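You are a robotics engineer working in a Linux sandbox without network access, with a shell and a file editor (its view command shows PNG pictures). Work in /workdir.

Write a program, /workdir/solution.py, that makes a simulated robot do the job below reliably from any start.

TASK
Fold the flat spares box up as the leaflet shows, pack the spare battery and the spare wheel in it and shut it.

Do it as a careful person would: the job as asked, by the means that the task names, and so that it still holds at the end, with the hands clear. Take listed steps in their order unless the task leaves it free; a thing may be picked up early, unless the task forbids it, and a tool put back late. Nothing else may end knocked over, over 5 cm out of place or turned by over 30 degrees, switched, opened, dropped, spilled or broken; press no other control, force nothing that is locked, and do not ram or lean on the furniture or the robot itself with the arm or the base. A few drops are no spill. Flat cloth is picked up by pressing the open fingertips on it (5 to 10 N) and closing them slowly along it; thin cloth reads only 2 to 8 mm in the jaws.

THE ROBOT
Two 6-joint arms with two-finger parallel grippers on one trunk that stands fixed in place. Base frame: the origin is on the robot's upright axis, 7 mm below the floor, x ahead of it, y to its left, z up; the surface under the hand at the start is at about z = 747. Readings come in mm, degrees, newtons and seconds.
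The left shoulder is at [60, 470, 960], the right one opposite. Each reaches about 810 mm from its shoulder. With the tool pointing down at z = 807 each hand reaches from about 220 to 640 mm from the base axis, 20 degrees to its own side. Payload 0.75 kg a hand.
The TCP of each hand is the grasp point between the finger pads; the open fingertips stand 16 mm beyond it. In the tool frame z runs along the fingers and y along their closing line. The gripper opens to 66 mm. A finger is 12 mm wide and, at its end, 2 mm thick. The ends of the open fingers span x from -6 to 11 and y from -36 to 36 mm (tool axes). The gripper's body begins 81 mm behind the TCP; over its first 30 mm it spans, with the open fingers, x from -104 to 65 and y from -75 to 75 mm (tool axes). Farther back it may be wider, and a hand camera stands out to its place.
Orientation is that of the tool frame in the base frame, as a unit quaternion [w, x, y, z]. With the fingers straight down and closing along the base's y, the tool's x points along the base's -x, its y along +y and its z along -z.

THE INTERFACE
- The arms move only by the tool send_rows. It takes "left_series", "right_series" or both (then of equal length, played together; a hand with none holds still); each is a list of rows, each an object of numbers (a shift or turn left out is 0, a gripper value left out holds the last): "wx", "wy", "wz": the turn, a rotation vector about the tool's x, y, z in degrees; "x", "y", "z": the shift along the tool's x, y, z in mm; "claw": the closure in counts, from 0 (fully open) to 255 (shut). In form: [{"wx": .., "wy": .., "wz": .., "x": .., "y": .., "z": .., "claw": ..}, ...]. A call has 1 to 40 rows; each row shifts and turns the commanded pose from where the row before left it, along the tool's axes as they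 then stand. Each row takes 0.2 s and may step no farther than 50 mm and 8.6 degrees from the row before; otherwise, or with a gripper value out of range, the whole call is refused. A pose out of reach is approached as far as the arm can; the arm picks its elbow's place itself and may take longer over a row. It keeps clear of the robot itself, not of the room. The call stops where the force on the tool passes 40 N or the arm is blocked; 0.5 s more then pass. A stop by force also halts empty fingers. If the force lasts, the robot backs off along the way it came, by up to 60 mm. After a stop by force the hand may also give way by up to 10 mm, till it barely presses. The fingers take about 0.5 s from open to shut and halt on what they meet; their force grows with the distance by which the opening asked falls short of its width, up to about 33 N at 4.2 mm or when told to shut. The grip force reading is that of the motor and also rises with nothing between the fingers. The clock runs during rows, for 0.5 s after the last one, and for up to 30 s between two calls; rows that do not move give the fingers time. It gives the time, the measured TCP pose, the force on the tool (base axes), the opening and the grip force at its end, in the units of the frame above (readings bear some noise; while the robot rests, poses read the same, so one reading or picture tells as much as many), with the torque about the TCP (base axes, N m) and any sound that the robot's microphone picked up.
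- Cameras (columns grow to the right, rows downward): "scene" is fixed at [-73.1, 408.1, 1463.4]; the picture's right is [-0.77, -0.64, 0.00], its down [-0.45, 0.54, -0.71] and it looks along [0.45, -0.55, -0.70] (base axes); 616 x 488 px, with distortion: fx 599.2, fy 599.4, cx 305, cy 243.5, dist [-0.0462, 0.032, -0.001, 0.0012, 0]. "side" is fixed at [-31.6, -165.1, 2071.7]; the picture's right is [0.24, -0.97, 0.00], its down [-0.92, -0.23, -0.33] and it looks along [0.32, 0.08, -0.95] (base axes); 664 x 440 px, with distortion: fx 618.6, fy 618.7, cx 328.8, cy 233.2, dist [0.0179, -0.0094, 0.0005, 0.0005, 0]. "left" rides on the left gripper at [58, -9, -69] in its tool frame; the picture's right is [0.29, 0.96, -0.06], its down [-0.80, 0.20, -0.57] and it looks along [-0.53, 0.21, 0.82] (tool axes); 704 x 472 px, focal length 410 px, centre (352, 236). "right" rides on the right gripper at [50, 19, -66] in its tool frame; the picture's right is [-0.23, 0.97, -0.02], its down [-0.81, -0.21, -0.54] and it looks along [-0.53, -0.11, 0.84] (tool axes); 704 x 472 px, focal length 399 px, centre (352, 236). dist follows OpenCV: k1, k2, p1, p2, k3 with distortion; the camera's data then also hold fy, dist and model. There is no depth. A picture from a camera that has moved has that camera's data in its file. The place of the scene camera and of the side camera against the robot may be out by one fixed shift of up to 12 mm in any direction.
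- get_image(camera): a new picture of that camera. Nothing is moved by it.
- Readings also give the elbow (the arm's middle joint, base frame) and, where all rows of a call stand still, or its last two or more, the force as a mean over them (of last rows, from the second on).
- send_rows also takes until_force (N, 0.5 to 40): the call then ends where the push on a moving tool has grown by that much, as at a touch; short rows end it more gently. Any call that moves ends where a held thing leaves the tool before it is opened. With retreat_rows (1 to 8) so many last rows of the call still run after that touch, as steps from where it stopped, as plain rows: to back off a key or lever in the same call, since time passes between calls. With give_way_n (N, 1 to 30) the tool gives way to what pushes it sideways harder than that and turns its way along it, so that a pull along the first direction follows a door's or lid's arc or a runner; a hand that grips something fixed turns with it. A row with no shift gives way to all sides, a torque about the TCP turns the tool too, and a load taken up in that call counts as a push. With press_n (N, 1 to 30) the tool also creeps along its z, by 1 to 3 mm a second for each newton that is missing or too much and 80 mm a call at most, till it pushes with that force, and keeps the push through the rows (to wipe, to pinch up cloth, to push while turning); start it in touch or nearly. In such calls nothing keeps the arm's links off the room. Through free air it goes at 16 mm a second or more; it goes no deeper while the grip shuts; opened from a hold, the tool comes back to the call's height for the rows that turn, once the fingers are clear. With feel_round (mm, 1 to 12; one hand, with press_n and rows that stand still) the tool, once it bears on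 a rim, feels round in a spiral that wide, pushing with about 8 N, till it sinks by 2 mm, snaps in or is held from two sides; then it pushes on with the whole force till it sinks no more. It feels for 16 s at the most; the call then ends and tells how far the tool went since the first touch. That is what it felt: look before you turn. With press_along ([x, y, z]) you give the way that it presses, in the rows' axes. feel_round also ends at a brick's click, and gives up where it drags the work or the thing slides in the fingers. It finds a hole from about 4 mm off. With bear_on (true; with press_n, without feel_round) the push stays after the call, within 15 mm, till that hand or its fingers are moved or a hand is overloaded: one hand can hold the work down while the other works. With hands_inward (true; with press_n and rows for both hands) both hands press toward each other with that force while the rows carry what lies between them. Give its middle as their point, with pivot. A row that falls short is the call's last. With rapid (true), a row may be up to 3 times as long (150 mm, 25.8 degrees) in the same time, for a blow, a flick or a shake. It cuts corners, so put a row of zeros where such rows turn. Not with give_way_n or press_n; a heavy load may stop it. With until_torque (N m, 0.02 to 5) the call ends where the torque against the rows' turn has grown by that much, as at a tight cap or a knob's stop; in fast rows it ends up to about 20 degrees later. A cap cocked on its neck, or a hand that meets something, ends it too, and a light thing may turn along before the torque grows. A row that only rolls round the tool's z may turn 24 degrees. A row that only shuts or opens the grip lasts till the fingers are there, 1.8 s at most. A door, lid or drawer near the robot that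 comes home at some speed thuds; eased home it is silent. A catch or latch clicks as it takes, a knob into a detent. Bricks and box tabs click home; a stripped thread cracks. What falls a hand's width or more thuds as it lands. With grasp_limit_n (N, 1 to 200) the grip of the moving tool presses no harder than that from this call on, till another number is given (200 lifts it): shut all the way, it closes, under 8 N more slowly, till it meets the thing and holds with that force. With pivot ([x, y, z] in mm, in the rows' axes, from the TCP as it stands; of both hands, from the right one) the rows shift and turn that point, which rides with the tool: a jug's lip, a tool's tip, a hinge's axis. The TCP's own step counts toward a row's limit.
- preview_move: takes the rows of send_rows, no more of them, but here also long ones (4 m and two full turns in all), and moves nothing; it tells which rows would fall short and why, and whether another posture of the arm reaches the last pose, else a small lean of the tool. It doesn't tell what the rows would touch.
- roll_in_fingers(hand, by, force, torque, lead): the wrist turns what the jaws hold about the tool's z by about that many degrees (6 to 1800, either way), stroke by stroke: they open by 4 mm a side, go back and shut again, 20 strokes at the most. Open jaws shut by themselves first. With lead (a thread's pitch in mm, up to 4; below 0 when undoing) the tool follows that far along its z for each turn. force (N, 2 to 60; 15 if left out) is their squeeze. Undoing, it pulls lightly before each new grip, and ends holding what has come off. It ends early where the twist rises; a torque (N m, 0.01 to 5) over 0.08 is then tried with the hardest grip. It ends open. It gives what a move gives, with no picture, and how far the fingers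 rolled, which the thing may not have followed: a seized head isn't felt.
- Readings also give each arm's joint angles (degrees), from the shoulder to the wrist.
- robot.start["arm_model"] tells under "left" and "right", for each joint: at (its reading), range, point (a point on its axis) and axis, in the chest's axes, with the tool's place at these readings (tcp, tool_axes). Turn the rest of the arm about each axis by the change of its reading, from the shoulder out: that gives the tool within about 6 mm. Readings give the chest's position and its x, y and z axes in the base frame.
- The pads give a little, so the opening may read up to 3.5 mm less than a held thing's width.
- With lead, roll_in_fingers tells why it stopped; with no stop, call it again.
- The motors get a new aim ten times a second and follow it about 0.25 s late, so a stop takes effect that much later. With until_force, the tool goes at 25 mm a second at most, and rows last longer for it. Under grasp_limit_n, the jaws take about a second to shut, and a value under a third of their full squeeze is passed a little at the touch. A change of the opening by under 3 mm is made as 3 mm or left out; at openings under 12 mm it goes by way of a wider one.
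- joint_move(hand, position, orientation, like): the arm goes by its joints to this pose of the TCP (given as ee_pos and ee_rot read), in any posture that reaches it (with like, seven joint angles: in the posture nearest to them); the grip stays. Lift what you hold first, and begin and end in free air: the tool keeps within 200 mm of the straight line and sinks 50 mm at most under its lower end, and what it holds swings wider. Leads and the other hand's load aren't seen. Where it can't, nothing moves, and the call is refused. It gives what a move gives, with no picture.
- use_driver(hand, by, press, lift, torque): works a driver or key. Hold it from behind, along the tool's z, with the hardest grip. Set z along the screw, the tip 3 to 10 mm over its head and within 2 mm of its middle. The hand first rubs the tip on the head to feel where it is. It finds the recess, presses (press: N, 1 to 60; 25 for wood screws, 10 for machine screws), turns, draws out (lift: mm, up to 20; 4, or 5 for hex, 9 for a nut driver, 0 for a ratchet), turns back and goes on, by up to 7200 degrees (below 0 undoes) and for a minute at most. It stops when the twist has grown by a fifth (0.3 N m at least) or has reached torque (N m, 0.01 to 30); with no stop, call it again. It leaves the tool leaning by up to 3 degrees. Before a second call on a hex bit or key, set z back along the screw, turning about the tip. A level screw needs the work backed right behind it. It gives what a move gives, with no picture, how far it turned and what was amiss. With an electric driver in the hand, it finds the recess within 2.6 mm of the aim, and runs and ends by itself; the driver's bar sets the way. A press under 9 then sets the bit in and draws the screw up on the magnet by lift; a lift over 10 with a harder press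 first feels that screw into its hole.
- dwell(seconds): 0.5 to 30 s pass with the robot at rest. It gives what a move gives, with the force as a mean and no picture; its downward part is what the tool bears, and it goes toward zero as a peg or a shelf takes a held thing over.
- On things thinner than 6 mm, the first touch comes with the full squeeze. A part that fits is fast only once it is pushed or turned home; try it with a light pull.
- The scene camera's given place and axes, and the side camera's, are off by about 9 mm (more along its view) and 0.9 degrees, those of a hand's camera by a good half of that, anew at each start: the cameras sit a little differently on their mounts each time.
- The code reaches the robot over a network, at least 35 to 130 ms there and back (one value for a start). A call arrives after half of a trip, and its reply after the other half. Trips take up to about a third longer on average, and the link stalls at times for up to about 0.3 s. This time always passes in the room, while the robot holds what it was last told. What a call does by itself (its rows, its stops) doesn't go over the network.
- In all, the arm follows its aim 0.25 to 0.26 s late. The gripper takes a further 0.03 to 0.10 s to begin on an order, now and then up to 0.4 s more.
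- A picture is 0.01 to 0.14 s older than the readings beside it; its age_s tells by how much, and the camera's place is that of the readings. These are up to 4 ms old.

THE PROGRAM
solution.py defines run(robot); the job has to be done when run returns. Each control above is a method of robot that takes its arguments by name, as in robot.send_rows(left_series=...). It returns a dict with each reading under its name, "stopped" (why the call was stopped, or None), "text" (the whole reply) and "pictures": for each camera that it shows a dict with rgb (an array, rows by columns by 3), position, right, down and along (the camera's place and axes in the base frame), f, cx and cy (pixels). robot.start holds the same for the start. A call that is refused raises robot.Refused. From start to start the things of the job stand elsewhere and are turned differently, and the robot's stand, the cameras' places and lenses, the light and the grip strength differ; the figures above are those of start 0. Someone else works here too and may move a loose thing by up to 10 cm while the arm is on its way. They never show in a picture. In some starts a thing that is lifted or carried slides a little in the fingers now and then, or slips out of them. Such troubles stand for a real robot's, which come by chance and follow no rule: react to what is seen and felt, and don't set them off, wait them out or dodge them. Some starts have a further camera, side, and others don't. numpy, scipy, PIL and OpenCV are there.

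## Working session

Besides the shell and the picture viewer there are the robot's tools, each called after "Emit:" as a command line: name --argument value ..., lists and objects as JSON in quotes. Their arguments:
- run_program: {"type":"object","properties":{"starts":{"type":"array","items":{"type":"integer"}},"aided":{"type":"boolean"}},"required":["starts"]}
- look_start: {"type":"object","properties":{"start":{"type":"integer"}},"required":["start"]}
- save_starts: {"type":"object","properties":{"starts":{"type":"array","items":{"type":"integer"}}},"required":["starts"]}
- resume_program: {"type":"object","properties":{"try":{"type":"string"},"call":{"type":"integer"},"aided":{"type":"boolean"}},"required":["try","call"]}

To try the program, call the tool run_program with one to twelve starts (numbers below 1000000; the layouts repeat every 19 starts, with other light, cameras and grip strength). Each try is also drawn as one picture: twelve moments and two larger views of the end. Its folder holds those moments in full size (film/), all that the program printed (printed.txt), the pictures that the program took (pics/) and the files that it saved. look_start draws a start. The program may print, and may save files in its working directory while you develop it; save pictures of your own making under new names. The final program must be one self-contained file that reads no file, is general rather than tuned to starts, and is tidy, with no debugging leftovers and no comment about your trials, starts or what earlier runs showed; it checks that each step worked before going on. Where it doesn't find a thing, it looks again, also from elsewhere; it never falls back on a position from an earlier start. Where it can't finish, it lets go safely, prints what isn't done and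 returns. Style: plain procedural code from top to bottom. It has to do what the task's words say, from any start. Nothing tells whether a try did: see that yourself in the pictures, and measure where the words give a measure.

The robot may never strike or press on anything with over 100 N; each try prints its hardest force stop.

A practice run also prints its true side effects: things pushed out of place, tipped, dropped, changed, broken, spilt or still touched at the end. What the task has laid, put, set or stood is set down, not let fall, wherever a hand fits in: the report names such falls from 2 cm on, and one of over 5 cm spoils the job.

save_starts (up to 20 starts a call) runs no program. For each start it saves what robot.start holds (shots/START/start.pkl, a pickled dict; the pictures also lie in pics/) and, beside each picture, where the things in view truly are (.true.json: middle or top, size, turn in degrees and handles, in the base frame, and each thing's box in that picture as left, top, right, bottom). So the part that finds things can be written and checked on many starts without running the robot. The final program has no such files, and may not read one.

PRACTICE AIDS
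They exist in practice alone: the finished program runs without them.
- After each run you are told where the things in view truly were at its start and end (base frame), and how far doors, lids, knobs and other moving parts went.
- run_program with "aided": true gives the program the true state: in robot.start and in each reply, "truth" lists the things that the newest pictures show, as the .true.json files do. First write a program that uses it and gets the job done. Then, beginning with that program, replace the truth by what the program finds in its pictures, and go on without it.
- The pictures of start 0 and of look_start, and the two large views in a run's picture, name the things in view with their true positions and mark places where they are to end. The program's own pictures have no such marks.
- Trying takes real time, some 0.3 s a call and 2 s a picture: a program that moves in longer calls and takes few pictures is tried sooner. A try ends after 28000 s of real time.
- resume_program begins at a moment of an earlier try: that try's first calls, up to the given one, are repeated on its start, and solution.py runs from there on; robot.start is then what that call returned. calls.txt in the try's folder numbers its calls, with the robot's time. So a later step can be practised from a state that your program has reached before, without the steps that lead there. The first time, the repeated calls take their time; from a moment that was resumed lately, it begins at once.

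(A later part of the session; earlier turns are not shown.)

```bash
cd /workdir && cat src/motion.py src/work.py src/dev.py src/cal.py
```

```text
# ---------------------------------------------------------------- moving
# The joints stick and sag, so each aim is set beyond the wanted angle by the joint's dead band.

GIVE = vec(0.35, 0.22, 0.25, 0.5, 0.45, 0.5)


def gravity_load(hand, q):
    T, axes, points = arm_chain(hand, q)
    masses = ((1, 0.3 * points[1] + 0.7 * points[2]), (2, 0.45 * points[2] + 0.55 * points[3]),
              (5, apply(T, (-8, 0, -110))))
    return sum(0.00785 * (np.cross(p - points, -EZ) * axes).sum(1) * (np.arange(6) <= link) for link, p in masses)


def between(T0, T1, t, point=TIP):
    """The pose a part t of the way, with a point of the tool going straight."""
    R = T0[:3, :3] @ turn(turn_vector(T0[:3, :3].T @ T1[:3, :3]) * t)
    return pose(R, apply(T0, point) * (1 - t) + apply(T1, point) * t - R @ point)


def line(T0, T1, step):
    swing = np.linalg.norm(turn_vector(T0[:3, :3].T @ T1[:3, :3]))
    length = np.linalg.norm(apply(T1, TIP) - apply(T0, TIP))
    count = int(max(1, np.ceil(length / step), np.ceil(swing / min(6.0, step * 0.7))))
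    return [between(T0, T1, (k + 1) / count) for k in range(count)]


def aim_for(hand, q, push):
    arm = state[hand]
    T, axes, points = arm_chain(hand, q)
    load = gravity_load(hand, q)
    give = GIVE * (np.cross(apply(T, TIP) - points, push) * axes).sum(1) / 1000
    band = vec(0.14, 0.42, 0.28, 0.08, 0.16, 0.16) + vec(0, 0.09, 0.04, 0, 0, 0) * np.abs(load)
    band[:3] += arm["trim"][:3]
    return arm_chain(hand, q - state["x"][AT[hand + " joints"]] - (0.15 + arm["trim"][3]) * load + band * arm["way"] + give)[0]


def aims_for(hand, path, pushes, from_reading):
    """The poses to command so that the tool truly follows the path."""
    arm = state[hand]
    at = joints_for(hand, tool_now(hand) if from_reading else arm["want"])
    aims = []
    for T, push in zip(path, pushes):
        q = joints_for(hand, T)
        if q is None or at is None:
            raise RuntimeError("the %s hand cannot reach its work" % hand)
        moves = np.abs(q - at) > 0.04
        arm["way"] = np.where(moves, np.sign(q - at), arm["way"])
        at = np.where(moves, q, at)
        aims.append(aim_for(hand, q, push))
    return aims


def rows_to(hand, aim, gap):
    arm = state[hand]
    step = inv(arm["aim"]) @ aim
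    count = int(max(np.linalg.norm(step[:3, 3]) / 48, np.linalg.norm(turn_vector(step[:3, :3])) / 8.4)) + 1
    rows, start = [], arm["aim"]
    for k in range(count):
        T = between(start, aim, (k + 1) / count, np.zeros(3))
        step = inv(arm["aim"]) @ T
        values = [*step[:3, 3], *turn_vector(step[:3, :3]), np.clip(255 * (1 - gap / OPEN), 0, 255)]
        rows.append(dict(zip(("x", "y", "z", "wx", "wy", "wz", "claw"), map(float, values))))
        arm["aim"] = T
    return rows


def rows_for(hand, path, gap=None, push=(0, 0, 0), from_reading=False):
    """Rows that take a hand through true poses. gap and push (N at the fingertips) are one value or one for each pose."""
    arm = state[hand]
    gaps = np.broadcast_to(arm["gap"] if gap is None else gap, len(path))
    aims = aims_for(hand, path, np.broadcast_to(push, (len(path), 3)), from_reading)
    arm["want"], arm["gap"] = path[-1], float(gaps[-1])
    return [row for aim, g in zip(aims, gaps) for row in rows_to(hand, aim, g)]


def play(rows, **options):
    """Send the rows of one or both hands; tells whether they ran to their end."""
    count = max(map(len, rows.values()))
    rows = {hand + "_series": r + [{"claw": r[-1]["claw"]}] * (count - len(r)) for hand, r in rows.items()}
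    for k in range(0, count, 40):
        reply = state["reply"] = state["robot"].send_rows(**{key: r[k:k + 40] for key, r in rows.items()}, **options)
        astray = [hand for hand in HANDS if reply["stopped"] or hand + " hand out of reach" in reply["text"]]
        for hand in astray:
            state[hand].update(aim=read_pose(reply, hand), want=tool_now(hand))
            state[hand]["doubt"] += np.diag([8.0] * 3 + [1.0] * 3 + [0.0] * 4) ** 2
        if astray:
            return False
    return True


def follow(hand, path, gap=None, push=(0, 0, 0), from_reading=False, **options):
    return play({hand: rows_for(hand, path, gap, push, from_reading)}, **options)


def path_through(hand, poses, step):
    path = [state[hand]["want"]]
    for T in poses:
        path += line(path[-1], T, step)
    return path[1:]


def move(hand, *poses, step=30.0, gap=None, **options):
    return follow(hand, path_through(hand, poses, step), gap, **options)


def travel(hand, goal, gap=None):
    """Go straight to a pose through free air, turning the way that the joints allow."""
    start = state[hand]["want"]
    q0, q1 = joints_for(hand, start), joints_for(hand, goal)
    if q0 is None or q1 is None:
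        raise RuntimeError("the %s hand cannot reach its work" % hand)
    stops = [tool_at(apply(between(start, goal, t), TIP), arm_chain(hand, q0 + (q1 - q0) * t)[0][:3, :3]) for t in (0.33, 0.67)]
    return move(hand, *stops, goal, gap=gap)


def miss(hand):
    return apply(tool_now(hand), TIP) - apply(state[hand]["want"], TIP)


def learn(hand):
    """From where the hand came to rest in free air, correct what is known of its command, dead bands and sag."""
    arm, T = state[hand], tool_now(hand)
    q = joints_for(hand, arm["want"])
    _, axes, points = arm_chain(hand, q)
    J = np.vstack([np.radians(np.cross(axes, T[:3, 3] - points)).T, axes.T])
    error = np.r_[T[:3, 3] - arm["want"][:3, 3], turn_vector(T[:3, :3] @ arm["want"][:3, :3].T)]
    H = np.c_[np.eye(6), -(J * arm["way"])[:, :3], J @ gravity_load(hand, q)]
    P = arm["doubt"] + np.diag([0.5] * 3 + [0.05] * 3 + [0.005, 0.02, 0.01, 0.002]) ** 2
    gain = P @ H.T @ np.linalg.inv(H @ P @ H.T + np.diag([0.7] * 3 + [0.2] * 3) ** 2)
    change = gain @ error
    arm["doubt"] = P - gain @ H @ P
    arm["aim"] = pose(turn(change[3:6]) @ arm["aim"][:3, :3], arm["aim"][:3, 3] + change[:3])
    arm["trim"] = np.clip(arm["trim"] + change[6:], [-0.1, -0.4, -0.3, -0.06], [0.15, 0.4, 0.3, 0.06])


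def settle(hand, tolerance=1.0):
    """In free air, bring the hand closer to where it is wanted."""
    for _ in range(4):
        learn(hand)
        if np.abs(miss(hand)).max() < tolerance:
            break
        follow(hand, [state[hand]["want"]] * 2, from_reading=True)


def tool_at(point, R, tool_point=TIP):
    return pose(R, point - R @ tool_point)


def shifted(T, shift):
    return pose(p=shift) @ T


def rest_pose(hand):
    return pose(DOWN, (340, -MIRROR[hand] * 420, 1040))


def begin(robot):
    start = robot.start
    state.update(robot=robot, reply=start, x=np.zeros(len(SPREAD)), P=np.diag(SPREAD ** 2),
                 fixed=[name for name in ("scene", "side") if name in start["pictures"]])
    state["x"][AT["box"][2]] = 742.0
    for hand in HANDS:
        T = read_pose(start, hand)
        state[hand] = dict(aim=pose(DOWN, T[:3, 3] + 6.5 * EZ), want=T, way=np.zeros(6), trim=np.zeros(4), gap=OPEN,
                           doubt=np.diag([2.0] * 3 + [0.2] * 3 + [0.03, 0.15, 0.08, 0.02]) ** 2,
                           mount=inv(T) @ given_camera(start["pictures"][hand]))


# ---------------------------------------------------------------- the work

def leaning(hand, lean, yaw=0.0):
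    """Fingers down, the tool leaning toward its own shoulder; at yaw 90 they close along x."""
    s = MIRROR[hand]
    return rx(s * lean) @ rz(s * yaw) @ DOWN


def crease_frame(name, along=0.0):
    """On a crease: x toward the parent panel, z out of its inner face."""
    parent, point, out, _ = PANELS[name]
    side = np.cross(EZ, -out)
    return panels_now()[parent] @ pose(np.c_[-out, side, EZ], point + np.abs(side) * along)


def pad_pose(hand, C, u, w, tilt, lean, gap=OPEN):
    """The tip of the outer finger at (u, w) in a crease's frame, with the tool tilted inward."""
    flip = np.sign(C[1, 1]) * MIRROR[hand]
    R = ry(tilt) @ rx(lean * flip) @ rz(90 * flip) @ DOWN
    return C @ tool_at(vec(u, 0, w), R, TIP + EY * flip * gap / 2 + EX * 5 * np.clip(-R[2, 0] * 20, -1, 1))


def slide_blank(goal):
    start = box_pose()
    grips = {}
    for hand, places in (("left", [(0, 170), (-70, 170), (-116, 130)]), ("right", [(0, -180), (60, -120), (60, -50)])):
        R = leaning(hand, 20, 90)
        grips[hand] = next([tool_at(apply(between(start, goal, t, np.zeros(3)), (*p, CARD)), R, TIP + 5 * EX) for t in np.linspace(0, 1, 30)]
                           for p in places if reachable(hand, tool_at(apply(start, (*p, 0)), R), 3))
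    for hand, path in grips.items():
        move(hand, shifted(path[0], EZ * 80), gap=0)
        move(hand, shifted(path[0], EZ * 10), step=15)
        settle(hand)
        move(hand, path[0], step=3)
        follow(hand, path[:1], push=-EZ * 8)
    play({hand: rows_for(hand, path, push=-EZ * 8) for hand, path in grips.items()})
    play({hand: rows_for(hand, line(path[-1], shifted(path[-1], EZ * 80), 15)) for hand, path in grips.items()})


def carry(hand, start, goal):
    move(hand, shifted(start, EZ * 80), gap=OPEN)
    move(hand, shifted(start, EZ * 25), step=15)
    settle(hand)
    move(hand, start, step=6)
    follow(hand, [start] * 6, 0, grasp_limit_n=15)
    print('grip', gap_now(hand), state['reply'][hand + '_grasp_force'])
    move(hand, shifted(start, EZ * 80), shifted(goal, EZ * 80), shifted(goal, EZ * 15), step=20)
    settle(hand)
    move(hand, goal, step=4)
    follow(hand, [goal] * 3, OPEN, grasp_limit_n=200)
    move(hand, shifted(goal, EZ * 80), step=15)


# ---- development harness
import pickle, base64, traceback, zlib
np.set_printoptions(suppress=True, linewidth=200, precision=1)
LOG = []; MOVES = []
class Spy:
    def __init__(s, robot, n=0):
        s.r, s.n, s.start, s.Refused, s.truth = robot, n, robot.start, robot.Refused, {t['name']: t for t in robot.start.get('truth', [])}
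    def __getattr__(s, name):
        def call(**a):
            s.n += 1
            r = getattr(s.r, name)(**a)
            if 'truth' in r: s.truth = {t['name']: t for t in r['truth']}
            if name == 'get_image':
                LOG.append(dict(n=s.n, name=a['camera'], pic=r['pictures'][a['camera']], truth=s.truth, state=snapshot()))
            if name == 'send_rows':
                MOVES.extend((h, state[h]['aim'], state[h]['want'], read_pose(r, h), np.delete(r[h + '_joint angles'], 2), r[h + '_force'], r[h + '_torque'], s.n) for h in HANDS if h + '_series' in a and len(a[h + '_series']) < 40)
            for l in r['text'].split('\n'):
                if name != 'get_image' and not l.startswith(('left_', 'right_', 'left joints', 'right joints', 'chest', 'time_s', 'truth', 'stops so far')) and name != 'preview_move': print('   #%d' % s.n, l[:90])
            return r
        return call
def snapshot():
    return pickle.dumps({k: v for k, v in state.items() if k != 'robot' and k != 'reply'} | {'reply': {k: v for k, v in state['reply'].items() if k not in ('pictures', 'truth')}})
def mark(name):
    print('MARK', name, state['robot'].n, 't', state['reply']['time_s'])
    open('mark_%s.pkl' % name, 'wb').write(pickle.dumps((state['robot'].n, snapshot())))
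TRUE = {'front wall': 'front', 'wall top': 'rim', 'inner wall': 'inner', 'back wall': 'back', 'lid': 'lid', 'lid flap': 'flap'}
for a_, b_ in (('right', 'near'), ('left', 'far')):
    TRUE.update({a_ + ' side': b_ + ' side', a_ + ' front ear': b_ + ' front ear', a_ + ' back ear': b_ + ' back ear', a_ + ' lid wing': b_ + ' wing'})
def truth_text(T):
    b = T.get('flat spares box', {})
    return 'box %s %s tilt %s ' % (b.get('centre'), (b.get('yaw', 0)) % 360 - 180, b.get('tilt')) + ', '.join('%s %.1f' % (TRUE[k[16:]], t['now']) for k, t in T.items() if k[16:] in TRUE and abs(t['now']) > 1.2)
def peek(label='', hand=None, cam=None):
    if cam: state['robot'].get_image(camera=cam)
    print('  T#%d' % state['robot'].n, label, truth_text(state['robot'].truth), *(('| miss', miss(hand), 'F', state['reply'][hand + '_force'], 'gap', gap_now(hand), state['reply'][hand + '_grasp_force']) if hand else ()))
def run(robot):
    import sys, io
    out = sys.stdout; sys.stdout = open('out.txt', 'w')
    try:
        if RESUME:
            n, s = pickle.loads(zlib.decompress(base64.b64decode(RESUME)))
            state.update(pickle.loads(s)); state['robot'] = Spy(robot, n)
        else:
            begin(Spy(robot))
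        main()
    except Exception:
        traceback.print_exc(file=sys.stdout)
    sys.stdout.close(); sys.stdout = out
    pickle.dump(LOG, open('log.pkl', 'wb')); pickle.dump(MOVES, open('moves.pkl', 'wb'))
def true_box():
    T = state['robot'].truth
    P, Q = [(0, 0)], [T['flat spares box']['centre'][:2]] if 'flat spares box' in T else []
    if not Q: P = []
    for k, n in (('right side', 'near side'), ('left side', 'far side'), ('front wall', 'front'), ('back wall', 'back')):
        if 'flat spares box ' + k in T: P.append(PANELS[n][1][:2]); Q.append(T['flat spares box ' + k]['pivot'][:2])
    P, Q = np.array(P, float), np.array(Q, float)
    p, q = (P - P.mean(0)) @ (1, 1j), (Q - Q.mean(0)) @ (1, 1j)
    yaw = np.degrees(np.angle((q * p.conj()).sum()))
    return vec(*(Q.mean(0) - rz(yaw)[:2, :2] @ P.mean(0)), 0, yaw)
def sync():
    state['x'][AT['box']] = true_box() + state['bias']
def true_angle(name):
    for k, t in state['robot'].truth.items():
        if TRUE.get(k[16:]) == name: return t['now']

def view_pose(hand, target, R, distance):
    mount = state[hand]["mount"]
    return pose(R, target - R @ (mount[:3, 3] + unit(mount[:3, 2] - 0.15 * mount[:3, 1]) * distance))
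def calibrate():
    S = state['robot'].start
    views = [prepare(n, S['pictures'][n]) for n in state['fixed']]
    print('blank', find_blank(views), state['x'][AT['box']])
    for h in HANDS: print('fingers', fit_fingers(prepare(h, S['pictures'][h])), state['x'][AT[h]])
    for v in views: fit_flat(v, 30, 4.5)
    for h, o in (('right', 'left'), ('left', 'right')):
        move(o, rest_pose(o)); settle(o)
        s = MIRROR[h]
        for k, (lean, pitch, yaw, dist) in enumerate(((15, 20, 0, 330), (25, 0, 80, 300), (35, 10, 0, 240), (20, -25, -150, 280), (0, 0, -80, 300))):
            target = apply(box_pose(), (0, -20 if h == 'right' else 90, 0))
            T = view_pose(h, target, rx(s * lean) @ ry(pitch) @ rz(-s * yaw) @ DOWN, dist)
            while not reachable(h, T, 5): T[:3, 3] -= 10 * s * EY
            move(h, T); m = miss(h); settle(h); print('miss', m, miss(h), state[h]['trim'].round(2).tolist())
            v = take(h); fit_fingers(v); fit_flat(v, 45 if k < 2 else 15, 7.5 if k < 2 else 3)
        print(h, state['x'][AT[h + ' joints']].round(2).tolist(), state['x'][AT[h]].round(2).tolist())
    move('left', rest_pose('left'))
    for n in state['fixed']: fit_flat(take(n), 3, 0)
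    move('right', tool_at(apply(box_pose(), (-100, -30, 120)), rz(90) @ DOWN))
    mark('cal')
```

```bash
cd /workdir && cat src/exp24.py; cat mkmark.py lib.py
```

```text
def jaw(C, p, tilt, flip, gap=0, finger=0, lean=0):
    R = ry(tilt) @ rx(lean * flip) @ rz(90 * flip) @ DOWN
    return C @ tool_at(np.asarray(p, float), R, TIP + EY * finger * flip * gap / 2)
def facing(C, way): return -np.sign(C[:3, 1] @ way)
def tsync():
    sync()
    for n in CREASES:
        a = true_angle(n)
        if a is not None: state['x'][AT[n]] = a
def look():
    for c in state['fixed'][::-1][:1]: state['robot'].get_image(camera=c); tsync()
def show(l, *names):
    b = state['robot'].truth.get('flat spares box', {}); r = state['reply']
    print('#%d' % state['robot'].n, l, [true_angle(n) for n in names], true_box()[[0, 1, 3]], b.get('tilt'), *['| %s g%.0f/%.0f F%s m%s' % (h[0], gap_now(h), r[h + '_grasp_force'], np.round(r[h + '_force']).astype(int), miss(h).round().astype(int)) for h in HANDS])
def arrive(h, T, gap, up=60, low=8):
    travel(h, shifted(T, EZ * up), gap); move(h, shifted(T, EZ * low), step=15); settle(h, .7); move(h, T, step=4)
def wait(s): state['reply'] = state['robot'].dwell(seconds=s)
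def hold(h, p, n=14, lean=20, yaw=-90):
    R = box_pose()[:3, :3] @ leaning(h, lean, yaw)
    T = tool_at(apply(box_pose(), (*p, CARD)), R, TIP + 5 * EX * np.clip(-R[2, 0] * 20, -1, 1))
    arrive(h, T, 0, 80); follow(h, [T] * 2, push=-EZ * n)
def rise(h, up=80): move(h, shifted(state[h]['want'], EZ * up), step=15)
def let_go(h, up=60, gap=40):
    follow(h, [state[h]['want']] * 2, gap); rise(h, up)
def grip_wall(h, name, along, r=18, lean=0, camera=None):
    C = crease_frame(name, along); camera = -MIRROR[h] * EY if camera is None else camera
    T = jaw(C, (0, 0, r), 0, facing(C, camera), lean=lean)
    arrive(h, T, 40, 70, 38); follow(h, [T] * 3, 0)
def swing(h, point, axis, angles, **o):
    T = state[h]['want']
    return follow(h, [about(point, axis * a) @ T for a in angles], **o)
def drag(h, x, y, yaw):
    B = box_pose(); T = inv(B) @ state[h]['want']; G = pose(rz(yaw), (x, y, table_z()))
    follow(h, [between(B, G, t, np.zeros(3)) @ T for t in np.linspace(0, 1, 16)[1:]]); state['x'][AT['box']] = x, y, table_z(), yaw
def ear_in(h, name, top=150):
    look()
    C = crease_frame(name); s = np.sign(PANELS[name][1][0])
    up = C[:3, 1] * np.sign(C[2, 1]); out = C[:3, :3] @ ry(angle(name)) @ -EX
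    R = np.c_[out, np.cross(-up, out), -up]
    T = tool_at(C[:3, 3] + out * 33 + up * 10, R)
    arrive(h, T, 36, 50, 20); follow(h, [T] * 3, 0); show('grip', name)
    swing(h, C[:3, 3], C[:3, 1], np.linspace(0, top - angle(name), 20)[1:]); wait(5); show('in', name)
    swing(h, C[:3, 3], C[:3, 1], np.linspace(0, 85 - top, 8)[1:]); let_go(h, gap=30); show('off', name)
def tip(h, name, top):
    C = crease_frame(name)
    for k in range(3): swing(h, C[:3, 3], -C[:3, 1], np.linspace(0, top / 3, 5)[1:]); show('tip', name)
    wait(8); swing(h, C[:3, 3], C[:3, 1], np.linspace(0, top * .4, 5)[1:]); show('back', name)
    rise(HANDS[h == 'left'])
    swing(h, C[:3, 3], C[:3, 1], np.linspace(0, top * .6, 7)[1:]); let_go(h); show('off', name)
def fork(h, name, W, along, top, camera, push=3, names=None):
    look(); th0 = angle(name); N = names or (name,)
    C = crease_frame(name, along); flip = facing(C, camera)
    d = min(21, apply(C, ry(th0) @ vec(-W, 0, 0))[2] - table_z() - 2.5)
    def gap(f): return d * cos(f) / sin(f) + 3 / sin(f) - 0.1 * d
    def P(th, t, g, out=0): return jaw(C, ry(th) @ vec(-W, 0, -1.5) + ry(t) @ vec(0.1 * d - out, 0, -d), t, flip, g, 1)
    f0 = 33; t0 = th0 - f0; g0 = gap(f0)
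    arrive(h, shifted(P(th0, t0, g0 + 24), C[:3, 0] * (-14, -14, 0)), g0 + 24); show('down d %.0f' % d, *N)
    follow(h, [P(th0, t0, g0)] * 3, 0, grasp_limit_n=9); show('shut', *N)
    for ks, n in zip(np.linspace(0, 1, 17)[1:].reshape(4, 4), (12, 16, 20, 28)):
        ts = t0 + (top - 84 - t0) * np.minimum(ks * 1.3, 1); fs = np.interp(ks, [0, 0.3, 1], [f0, f0 + 6, 84])
        follow(h, [P(f + t, t, gap(f)) for f, t in zip(fs, ts)], 0, -EZ * push, grasp_limit_n=n); show('fork %d' % (fs[-1] + ts[-1]), *N)
def spot(f, r, i, d=40, off=3, y=0): return ry(f) @ (-48 * EX + ry(r) @ (-6.7 * EX + ry(i) @ vec(-d, y, -off)))
def lift_front(h, along):
    C = crease_frame('front', along); flip = facing(C, -EX)
    P = lambda f, phi: jaw(C, spot(f, 5, phi - f - 5, 25, 0), phi - 88, flip)
    for a in ((30, 118), (50, 120), (70, 120), (88, 120)): move(h, P(*a), step=6); show('lift %s' % (a,), *N)
    wait(3)
    move(h, P(70, 112), P(52, 98), step=8); show('back', *N)
    follow(h, [state[h]['want']] * 2, 30, grasp_limit_n=200); move(h, state[h]['want'] @ pose(p=-EZ * 40)); show('off', *N)
N = ('front', 'rim', 'inner', 'near side', 'far side', 'near front ear', 'far front ear')
def roll_front(h='left'):
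    look(); C = crease_frame('front'); flip = facing(C, -EX)
    P = lambda p, t, g=0: jaw(C, p, t, flip, g, -1)
    a0 = vec(angle('front'), angle('rim'), angle('inner'))
    arrive(h, P(spot(*a0) - 15 * EX, -25, 56), 56, 35); show('behind', *N)
    move(h, P(spot(*a0), -25, 56), step=8)
    for a, g in (((70, 6, 60), 56), ((88, 12, 78), 50), ((89, 30, 80), 49)):
        move(h, P(spot(*a), -25, g), gap=g, step=7); show('to %s' % (a,), *N)
    for a, t in (((89, 45, 82), -20), ((89, 58, 84), -12), ((89, 65, 90), -4)):
        p = spot(*a, 40, 1.5); g = (p[0] + 2) / cos(t)
        move(h, P(p, t, g), gap=0, step=5, push=-EZ * 5, grasp_limit_n=8); show('to %s' % (a,), *N)
    follow(h, [jaw(C, (3.3, 0, 9), 0, flip)] * 4, 0, grasp_limit_n=25); show('squeeze', *N)
    wait(3); show('wait', *N)
def seat():
    look(); C = crease_frame('front'); flip = facing(C, -EX)
    move('left', about(apply(C, (3, 0, 12)), box_pose()[:3, 1] * 15) @ state['left']['want'], step=6, grasp_limit_n=8); show('light', *N)
    rise('right', 90)
    R = box_pose()[:3, :3] @ ry(-15) @ leaning('right', 25, -90)
    T = tool_at(apply(box_pose(), (-72, 96.6 - 5, 54)), R)
    arrive('right', T, 0, 30); show('there', *N)
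    for n in (10, 18, 26): follow('right', [T] * 5, 0, -EZ * n); show('press %d' % n, *N)
    wait(4); show('wait', *N)
    follow('left', [state['left']['want']] * 8, 0, grasp_limit_n=20); show('squeeze', *N)
    wait(4); show('wait', *N)
    follow('left', [state['left']['want']] * 2, 50, grasp_limit_n=200); show('open', *N)
    wait(4); show('wait', *N)
    rise('right', 40); show('off', *N)
    state['robot'].get_image(camera='left')
def flatten(h, name, along, W, top, secs):
    C = crease_frame(name, along); R = box_pose()[:3, :3] @ leaning(h, 15, -90)
    P = lambda th: tool_at(apply(C, ry(th) @ vec(10 - W, 0, -3)), R)
    arrive(h, P(angle(name) - 25), 0, 60)
    follow(h, [P(t) for t in np.linspace(angle(name) - 25, 135, 9)]); show('135', name)
    for t, n in ((145, 6), (152, 9), (top, 12)):
        follow(h, [P(t)] * 2, push=-EZ * n); show(str(t), name, name[:-4] + 'front ear', name[:-4] + 'back ear')
    wait(secs); show('held', name)
    follow(h, [P(t) for t in np.linspace(top, 65, 9)]); rise(h, 50); show('off', name, name[:-4] + 'front ear', name[:-4] + 'back ear')
def main():
    if FROM == 'front':
        look(); grip_wall('left', 'front', 0, 18, camera=-EX); follow('left', [state['left']['want']], 0, -EZ * 8)
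        ear_in('right', 'near back ear'); ear_in('right', 'far back ear')
        travel('right', tool_at(vec(345, -150, 920), DOWN))
        look(); drag('left', 345, 130, 0); look(); show('moved'); mark('backears')
    if FROM in ('front', 'backears'):
        C = crease_frame('front'); swing('left', C[:3, 3], -C[:3, 1], np.linspace(0, 11, 6)[1:], push=-EZ * 8); show('lifted', 'back', 'lid')
        state['lift'] = about(C[:3, 3], -C[:3, 1] * 10); B = state['lift'] @ box_pose()
        state['x'][AT['tilt']] = -10, 0, B[2, 3] - table_z()
        fork('right', 'near wing', 39.6, -10, 110, -EY, 0); off_fork('right', 'near wing', 39.6, -10, 110, -EY)
        fork('right', 'far wing', 39.6, -10, 110, -EY, 0); off_fork('right', 'far wing', 39.6, -10, 110, -EY)
        fork('right', 'flap', 39.4, 0, 112, -EX, 0, ('flap', 'lid', 'back')); wait(4); off_fork('right', 'flap', 39.4, 0, 112, -EX)
        swing('left', C[:3, 3], C[:3, 1], np.linspace(0, 11, 6)[1:]); state['x'][AT['tilt']] = 0; let_go('left'); look(); mark('forked')
    hold('left', (0, -165), 14, 25)
    for n in ('near wing', 'far wing'): flatten('right', n, -25, 39.6, 160, 5)
    rise('left'); peek('end', cam='scene'); mark('wings')
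def off_fork(h, name, W, along, top, camera):
    C = crease_frame(name, along)
    swing(h, C[:3, 3], -C[:3, 1], np.linspace(0, top * .45, 7)[1:])
    follow(h, [state[h]['want']] * 2, 30, grasp_limit_n=200); move(h, state[h]['want'] @ pose(p=-EZ * 45)); show('off', name)
import sys,pickle
run,n,name=sys.argv[1],int(sys.argv[2]),sys.argv[3]
L=pickle.load(open(f'runs/{run}/log.pkl','rb'))
print([l['n'] for l in L])
l=[l for l in L if l['n']==n][0]
open(f'runs/{run}/mark_{name}.pkl','wb').write(pickle.dumps((n,l['state'])))
import pickle,numpy as np,cv2,sys,glob,json
exec(''.join(open(f'/workdir/src/{p}.py').read() for p in ['kin','model','motion','vision','work']))
np.set_printoptions(suppress=True,linewidth=200,precision=1)
```

```bash
cd /workdir && cat src/vision.py
```

```text
# ---------------------------------------------------------------- seeing

def given_camera(picture):
    u, _, v = np.linalg.svd(np.array([picture["right"], picture["down"], picture["along"]], float).T)
    return pose(u @ v, picture["position"])


def camera_mount(view, x):
    error = x[AT[view["name"]]]
    return pose(turn(error[:3]), error[3:]) @ view["mount"]


def camera_pose(view, x):
    name, shake = view["name"], x[AT["shake"]]
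    if name not in HANDS:
        error = x[AT[name]]
        return view["given"] @ pose(turn(error[:3]), error[3:])
    tool = true_tool(name, view["given"] @ inv(view["mount"]), view["joints"], x)
    return tool @ pose(turn(shake[:3]), shake[3:]) @ camera_mount(view, x)


def project(view, camera, points):
    p = (points - camera[:3, 3]) @ camera[:3, :3]
    depth = np.maximum(p[..., 2], 1.0)
    u, v = p[..., 0] / depth, p[..., 1] / depth
    if "dist" in view:
        k1, k2, p1, p2, k3 = view["dist"]
        r2 = np.minimum(u * u + v * v, 1.0)
        radial = 1 + r2 * (k1 + r2 * (k2 + r2 * k3))
        u, v = (u * radial + 2 * p1 * u * v + p2 * (r2 + 2 * u * u),
                v * radial + p1 * (r2 + 2 * v * v) + 2 * p2 * u * v)
    return np.stack([u * view["f"] + view["cx"] - 0.5, v * view.get("fy", view["f"]) + view["cy"] - 0.5], -1)


def sample(image, pixels):
    """The image at pixels given as a grid; 0 outside the picture."""
    return cv2.remap(image, np.clip(pixels, -9, 9999).astype(np.float32), None, cv2.INTER_LINEAR)


def finger_corners(gap, side, length=1.0):
    corners = np.vstack([FINGER[:4], FINGER[:4] + (FINGER[4:] - FINGER[:4]) * length])
    return (corners + EY * gap / 2) * (1, side, 1)


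def table_grid(step):
    return np.stack(np.meshgrid(np.arange(40, 800, step), np.arange(-800, 600, step), [table_z()],
                                indexing="ij"), -1)[:, :, 0]


def prepare(name, picture):
    """A picture with its colours set against the table's white and a mask of what the fingers leave free."""
    view = dict(picture, name=name, given=given_camera(picture))
    rgb = cv2.GaussianBlur(picture["rgb"].astype(np.float32), (0, 0), 0.7)
    free = np.zeros(rgb.shape[:2], np.uint8)
    free[4:-4, 4:-4] = 1
    if name in HANDS:
        view.update(mount=state[name]["mount"], joints=read_joints(name), gap=gap_now(name))
        for side in (-1, 1):
            outline = project(view, camera_mount(view, state["x"]), finger_corners(view["gap"], side, 1.9))
            cv2.fillConvexPoly(free, cv2.convexHull(outline.astype(np.int32)), 0)
        free = cv2.erode(free, np.ones((9, 9)))
    view["free"] = free.astype(np.float32)
    pixels = project(view, camera_pose(view, state["x"]), table_grid(6))
    colours = sample(rgb, pixels)[sample(view["free"], pixels) > 0.99]
    if len(colours) < 50:
        colours = rgb[free > 0]
    light = colours[colours.sum(1) > 0.5 * np.percentile(colours.sum(1), 90)]
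    white = np.median(light[light[:, 2] >= np.percentile(light[:, 2], 93)], axis=0)
    view["colour"] = rgb / np.maximum(white, 1)
    red, green, blue = np.moveaxis(view["colour"], 2, 0)
    view["yellow"] = (red + green) / 2 - blue
    view["light"] = view["colour"].max(2)
    tan = view["yellow"] / (view["light"] + 0.05)
    lit = (view["light"] > 0.3) * view["free"]
    view["card"] = np.clip((tan - 0.17) / 0.07, -1, 1) * lit * (green > 0.55 * red)
    return view


def take(name):
    return prepare(name, state["robot"].get_image(camera=name)["pictures"][name])


def strongest_step(image, pixels, normals, reach):
    """Along each normal, where the image falls most steeply, and by how much."""
    offsets = np.arange(-reach - 1, reach + 1.1, 0.5)
    profile = sample(image, pixels[:, None] + normals[:, None] * offsets[:, None])
    fall = profile[:, :-2] - profile[:, 2:]
    best = fall.argmax(1)
    k, rows = np.clip(best, 1, fall.shape[1] - 2), np.arange(len(fall))
    a, b, c = fall[rows, k - 1], fall[rows, k], fall[rows, k + 1]
    shift = offsets[k + 1] + 0.25 * np.clip((c - a) / (2 * b - a - c + 1e-6), -1, 1)
    return pixels + normals * shift[:, None], b * (best == k)


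def improve(x, residuals, places, scale, noise):
    """A robust Gauss-Newton step on the residuals and the present estimate; gives the new mean and covariance."""
    r = residuals(x)
    J = np.zeros((len(r), len(x)))
    for k in places:
        nudged = x.copy()
        nudged[k] += 0.02
        J[:, k] = (residuals(nudged) - r) / 0.02
    known = np.linalg.inv(state["P"])
    step = np.zeros(len(x))
    for _ in range(6):
        weights = 1 / (1 + ((r + J @ step) / scale) ** 2) / noise ** 2
        H = known + J.T @ (J * weights[:, None])
        step = -np.linalg.solve(H, known @ (x - state["x"]) + J.T @ (weights * r))
    return x + step, np.linalg.inv(H)


def fit_fingers(view):
    """Find how the hand camera sits from the outline of the fingertips."""
    x, places = state["x"].copy(), AT[view["name"]]
    dark = -np.log(view["light"] + 0.3)
    points, ahead = [], []
    for side in (-1, 1):
        corners = finger_corners(view["gap"], side)
        outline = project(view, camera_mount(view, x), corners).astype(np.float32)
        hull = cv2.convexHull(outline, returnPoints=False).ravel()
        for a, b in zip(hull, np.roll(hull, -1)):
            count = 0 if min(a, b) > 3 else int(min(20, np.linalg.norm(outline[a] - outline[b]) / 4))
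            points += [corners[a] + (corners[b] - corners[a]) * (k + 0.5) / count for k in range(count)]
            ahead += [unit(corners[b] - corners[a])] * count
    points, ahead = np.array(points), np.array(ahead)
    mount = camera_mount(view, x)
    along = project(view, mount, points + ahead) - project(view, mount, points)
    normals = along[:, ::-1] * (1, -1) / np.linalg.norm(along, axis=1)[:, None]
    spread = min(4.0, np.sqrt(np.diag(state["P"])[places[3:]]).max())
    shifts = np.stack(np.meshgrid(*[np.linspace(-3.5, 3.5, 21) * spread] * 3), -1).reshape(-1, 3)
    pixels = project(view, mount, points - shifts[:, None])
    limit = np.array(dark.shape[::-1]) - 1
    contrast = sample(dark, np.clip(pixels - 5 * normals, 0, limit)) - sample(dark, np.clip(pixels + 5 * normals, 0, limit))
    x[places[3:]] += shifts[np.minimum(contrast, 0.3).sum(1).argmax()]
    for reach in (10, 6, 3, 3):
        found, strength = strongest_step(dark, project(view, camera_mount(view, x), points), normals, reach)
        good = (strength > 0.04) & np.all((found > 3) & (found < limit - 3), axis=1)

        def residuals(y):
            return ((project(view, camera_mount(view, y), points) - found) * normals).sum(1)[good]

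        x, P = improve(x, residuals, places, reach / 4, 2.0)
    quality = np.sum(np.abs(residuals(x)) < 1.2) / len(points)
    if quality > 0.6:
        state.update(x=x, P=P)
    return quality


def edge_points(x, chosen, heights):
    T = np.array(list(panels_now(x).values()))[EDGE_PANEL[chosen]]
    points = np.einsum("nij,nj->ni", T[:, :3, :3], EDGE_POINT[chosen] + np.outer(heights, EZ)) + T[:, :3, 3]
    return points, np.einsum("nij,nj->ni", T[:, :3, :3], EDGE_NORMAL[chosen]), T[:, :3, 2]


def picture_normals(view, camera, points, outward, up):
    pixels = project(view, camera, points)
    along = project(view, camera, points + np.cross(outward, up)) - pixels
    normals = along[:, ::-1] * (1, -1) / (np.linalg.norm(along, axis=1)[:, None] + 1e-9)
    side = ((project(view, camera, points + outward) - pixels) * normals).sum(1)
    return pixels, normals * np.sign(side)[:, None]


def find_blank(views):
    """Search the whole table for the outline of the flat blank; gives how well it matches."""
    step = 5
    grid = table_grid(step)
    seen = sum(sample(v["card"], project(v, camera_pose(v, state["x"]), grid)) for v in views)
    seen = cv2.copyMakeBorder(np.clip(seen, -1, 1), 85, 85, 85, 85, cv2.BORDER_CONSTANT)
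    best = (-np.inf,)
    for yaw in range(-180, 180, 3):
        shape = np.zeros((171, 171), np.float32)
        for _, _, _, outline in PANELS.values():
            corners = outline @ rz(yaw)[:2, :2].T / step + 85
            cv2.fillPoly(shape, [np.round(corners[:, ::-1]).astype(np.int32)], 1)
        match = cv2.matchTemplate(seen, 2 * shape - cv2.dilate(shape, np.ones((11, 11))), cv2.TM_CCORR)
        cell = np.unravel_index(match.argmax(), match.shape)
        best = max(best, (match.max() / shape.sum(), *grid[cell], yaw))
    expect("box", best[1:], [30, 30, 0, 8])
    return best[0]


def fit_flat(view, shift, swing):
    x = state["x"].copy()
    camera = camera_pose(view, x)
    chosen = np.flatnonzero(EDGE_CUT)
    heights = np.full(len(chosen), CARD)
    points, outward, up = edge_points(x, chosen[::2], heights[::2])
    shifts = np.stack(np.meshgrid(*[np.arange(-shift, shift + 1, 3.0)] * 2, [0.0]), -1).reshape(-1, 1, 3)
    best = (-np.inf,)
    for yaw in np.arange(-swing, swing + 0.1, 1.5):
        T = about(box_pose(x)[:3, 3], EZ * yaw)
        on, off = (sample(view["card"], project(view, camera, apply(T, points + d * outward) + shifts)) for d in (-5, 5))
        score = np.minimum(on, -off).clip(0).sum(1) + np.minimum(on, 0).sum(1)
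        best = max(best, (score.max(), *shifts[score.argmax(), 0], yaw))
    x[AT["box"]] += best[1:]
    name = view["name"]
    places = np.concatenate([AT[n] for n in ["box", name] + ([name + " joints", "shake"] if name in HANDS else [])])
    for reach in (12, 8, 5, 3, 2) if name in HANDS else (5, 3, 2):
        pixels, normals = picture_normals(view, camera_pose(view, x), *edge_points(x, chosen, heights))
        found, strength = strongest_step(view["yellow"], pixels, normals, reach)
        shown = sample(view["free"], pixels[None])[0] > 0.99
        good = shown & (strength > 0.03)

        def residuals(y):
            pixels = project(view, camera_pose(view, y), edge_points(y, chosen[good], heights[good])[0])
            return ((pixels - found[good]) * normals[good]).sum(1)

        x, P = improve(x, residuals, places, reach / 4, 1.0)
    hits = np.sum(np.abs(residuals(x)) < 0.8)
    print("fit", name, hits, shown.sum(), np.round(best[1:], 1), x[AT["box"]].round(1), x[AT["shake"]].round(2))
    if hits > max(40, 0.3 * shown.sum()):
        shake = AT["shake"]
        x[shake], P[shake], P[:, shake] = 0, 0, 0
        P[shake, shake] = SPREAD[shake] ** 2
        state.update(x=x, P=P)
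        return True
    return False
```

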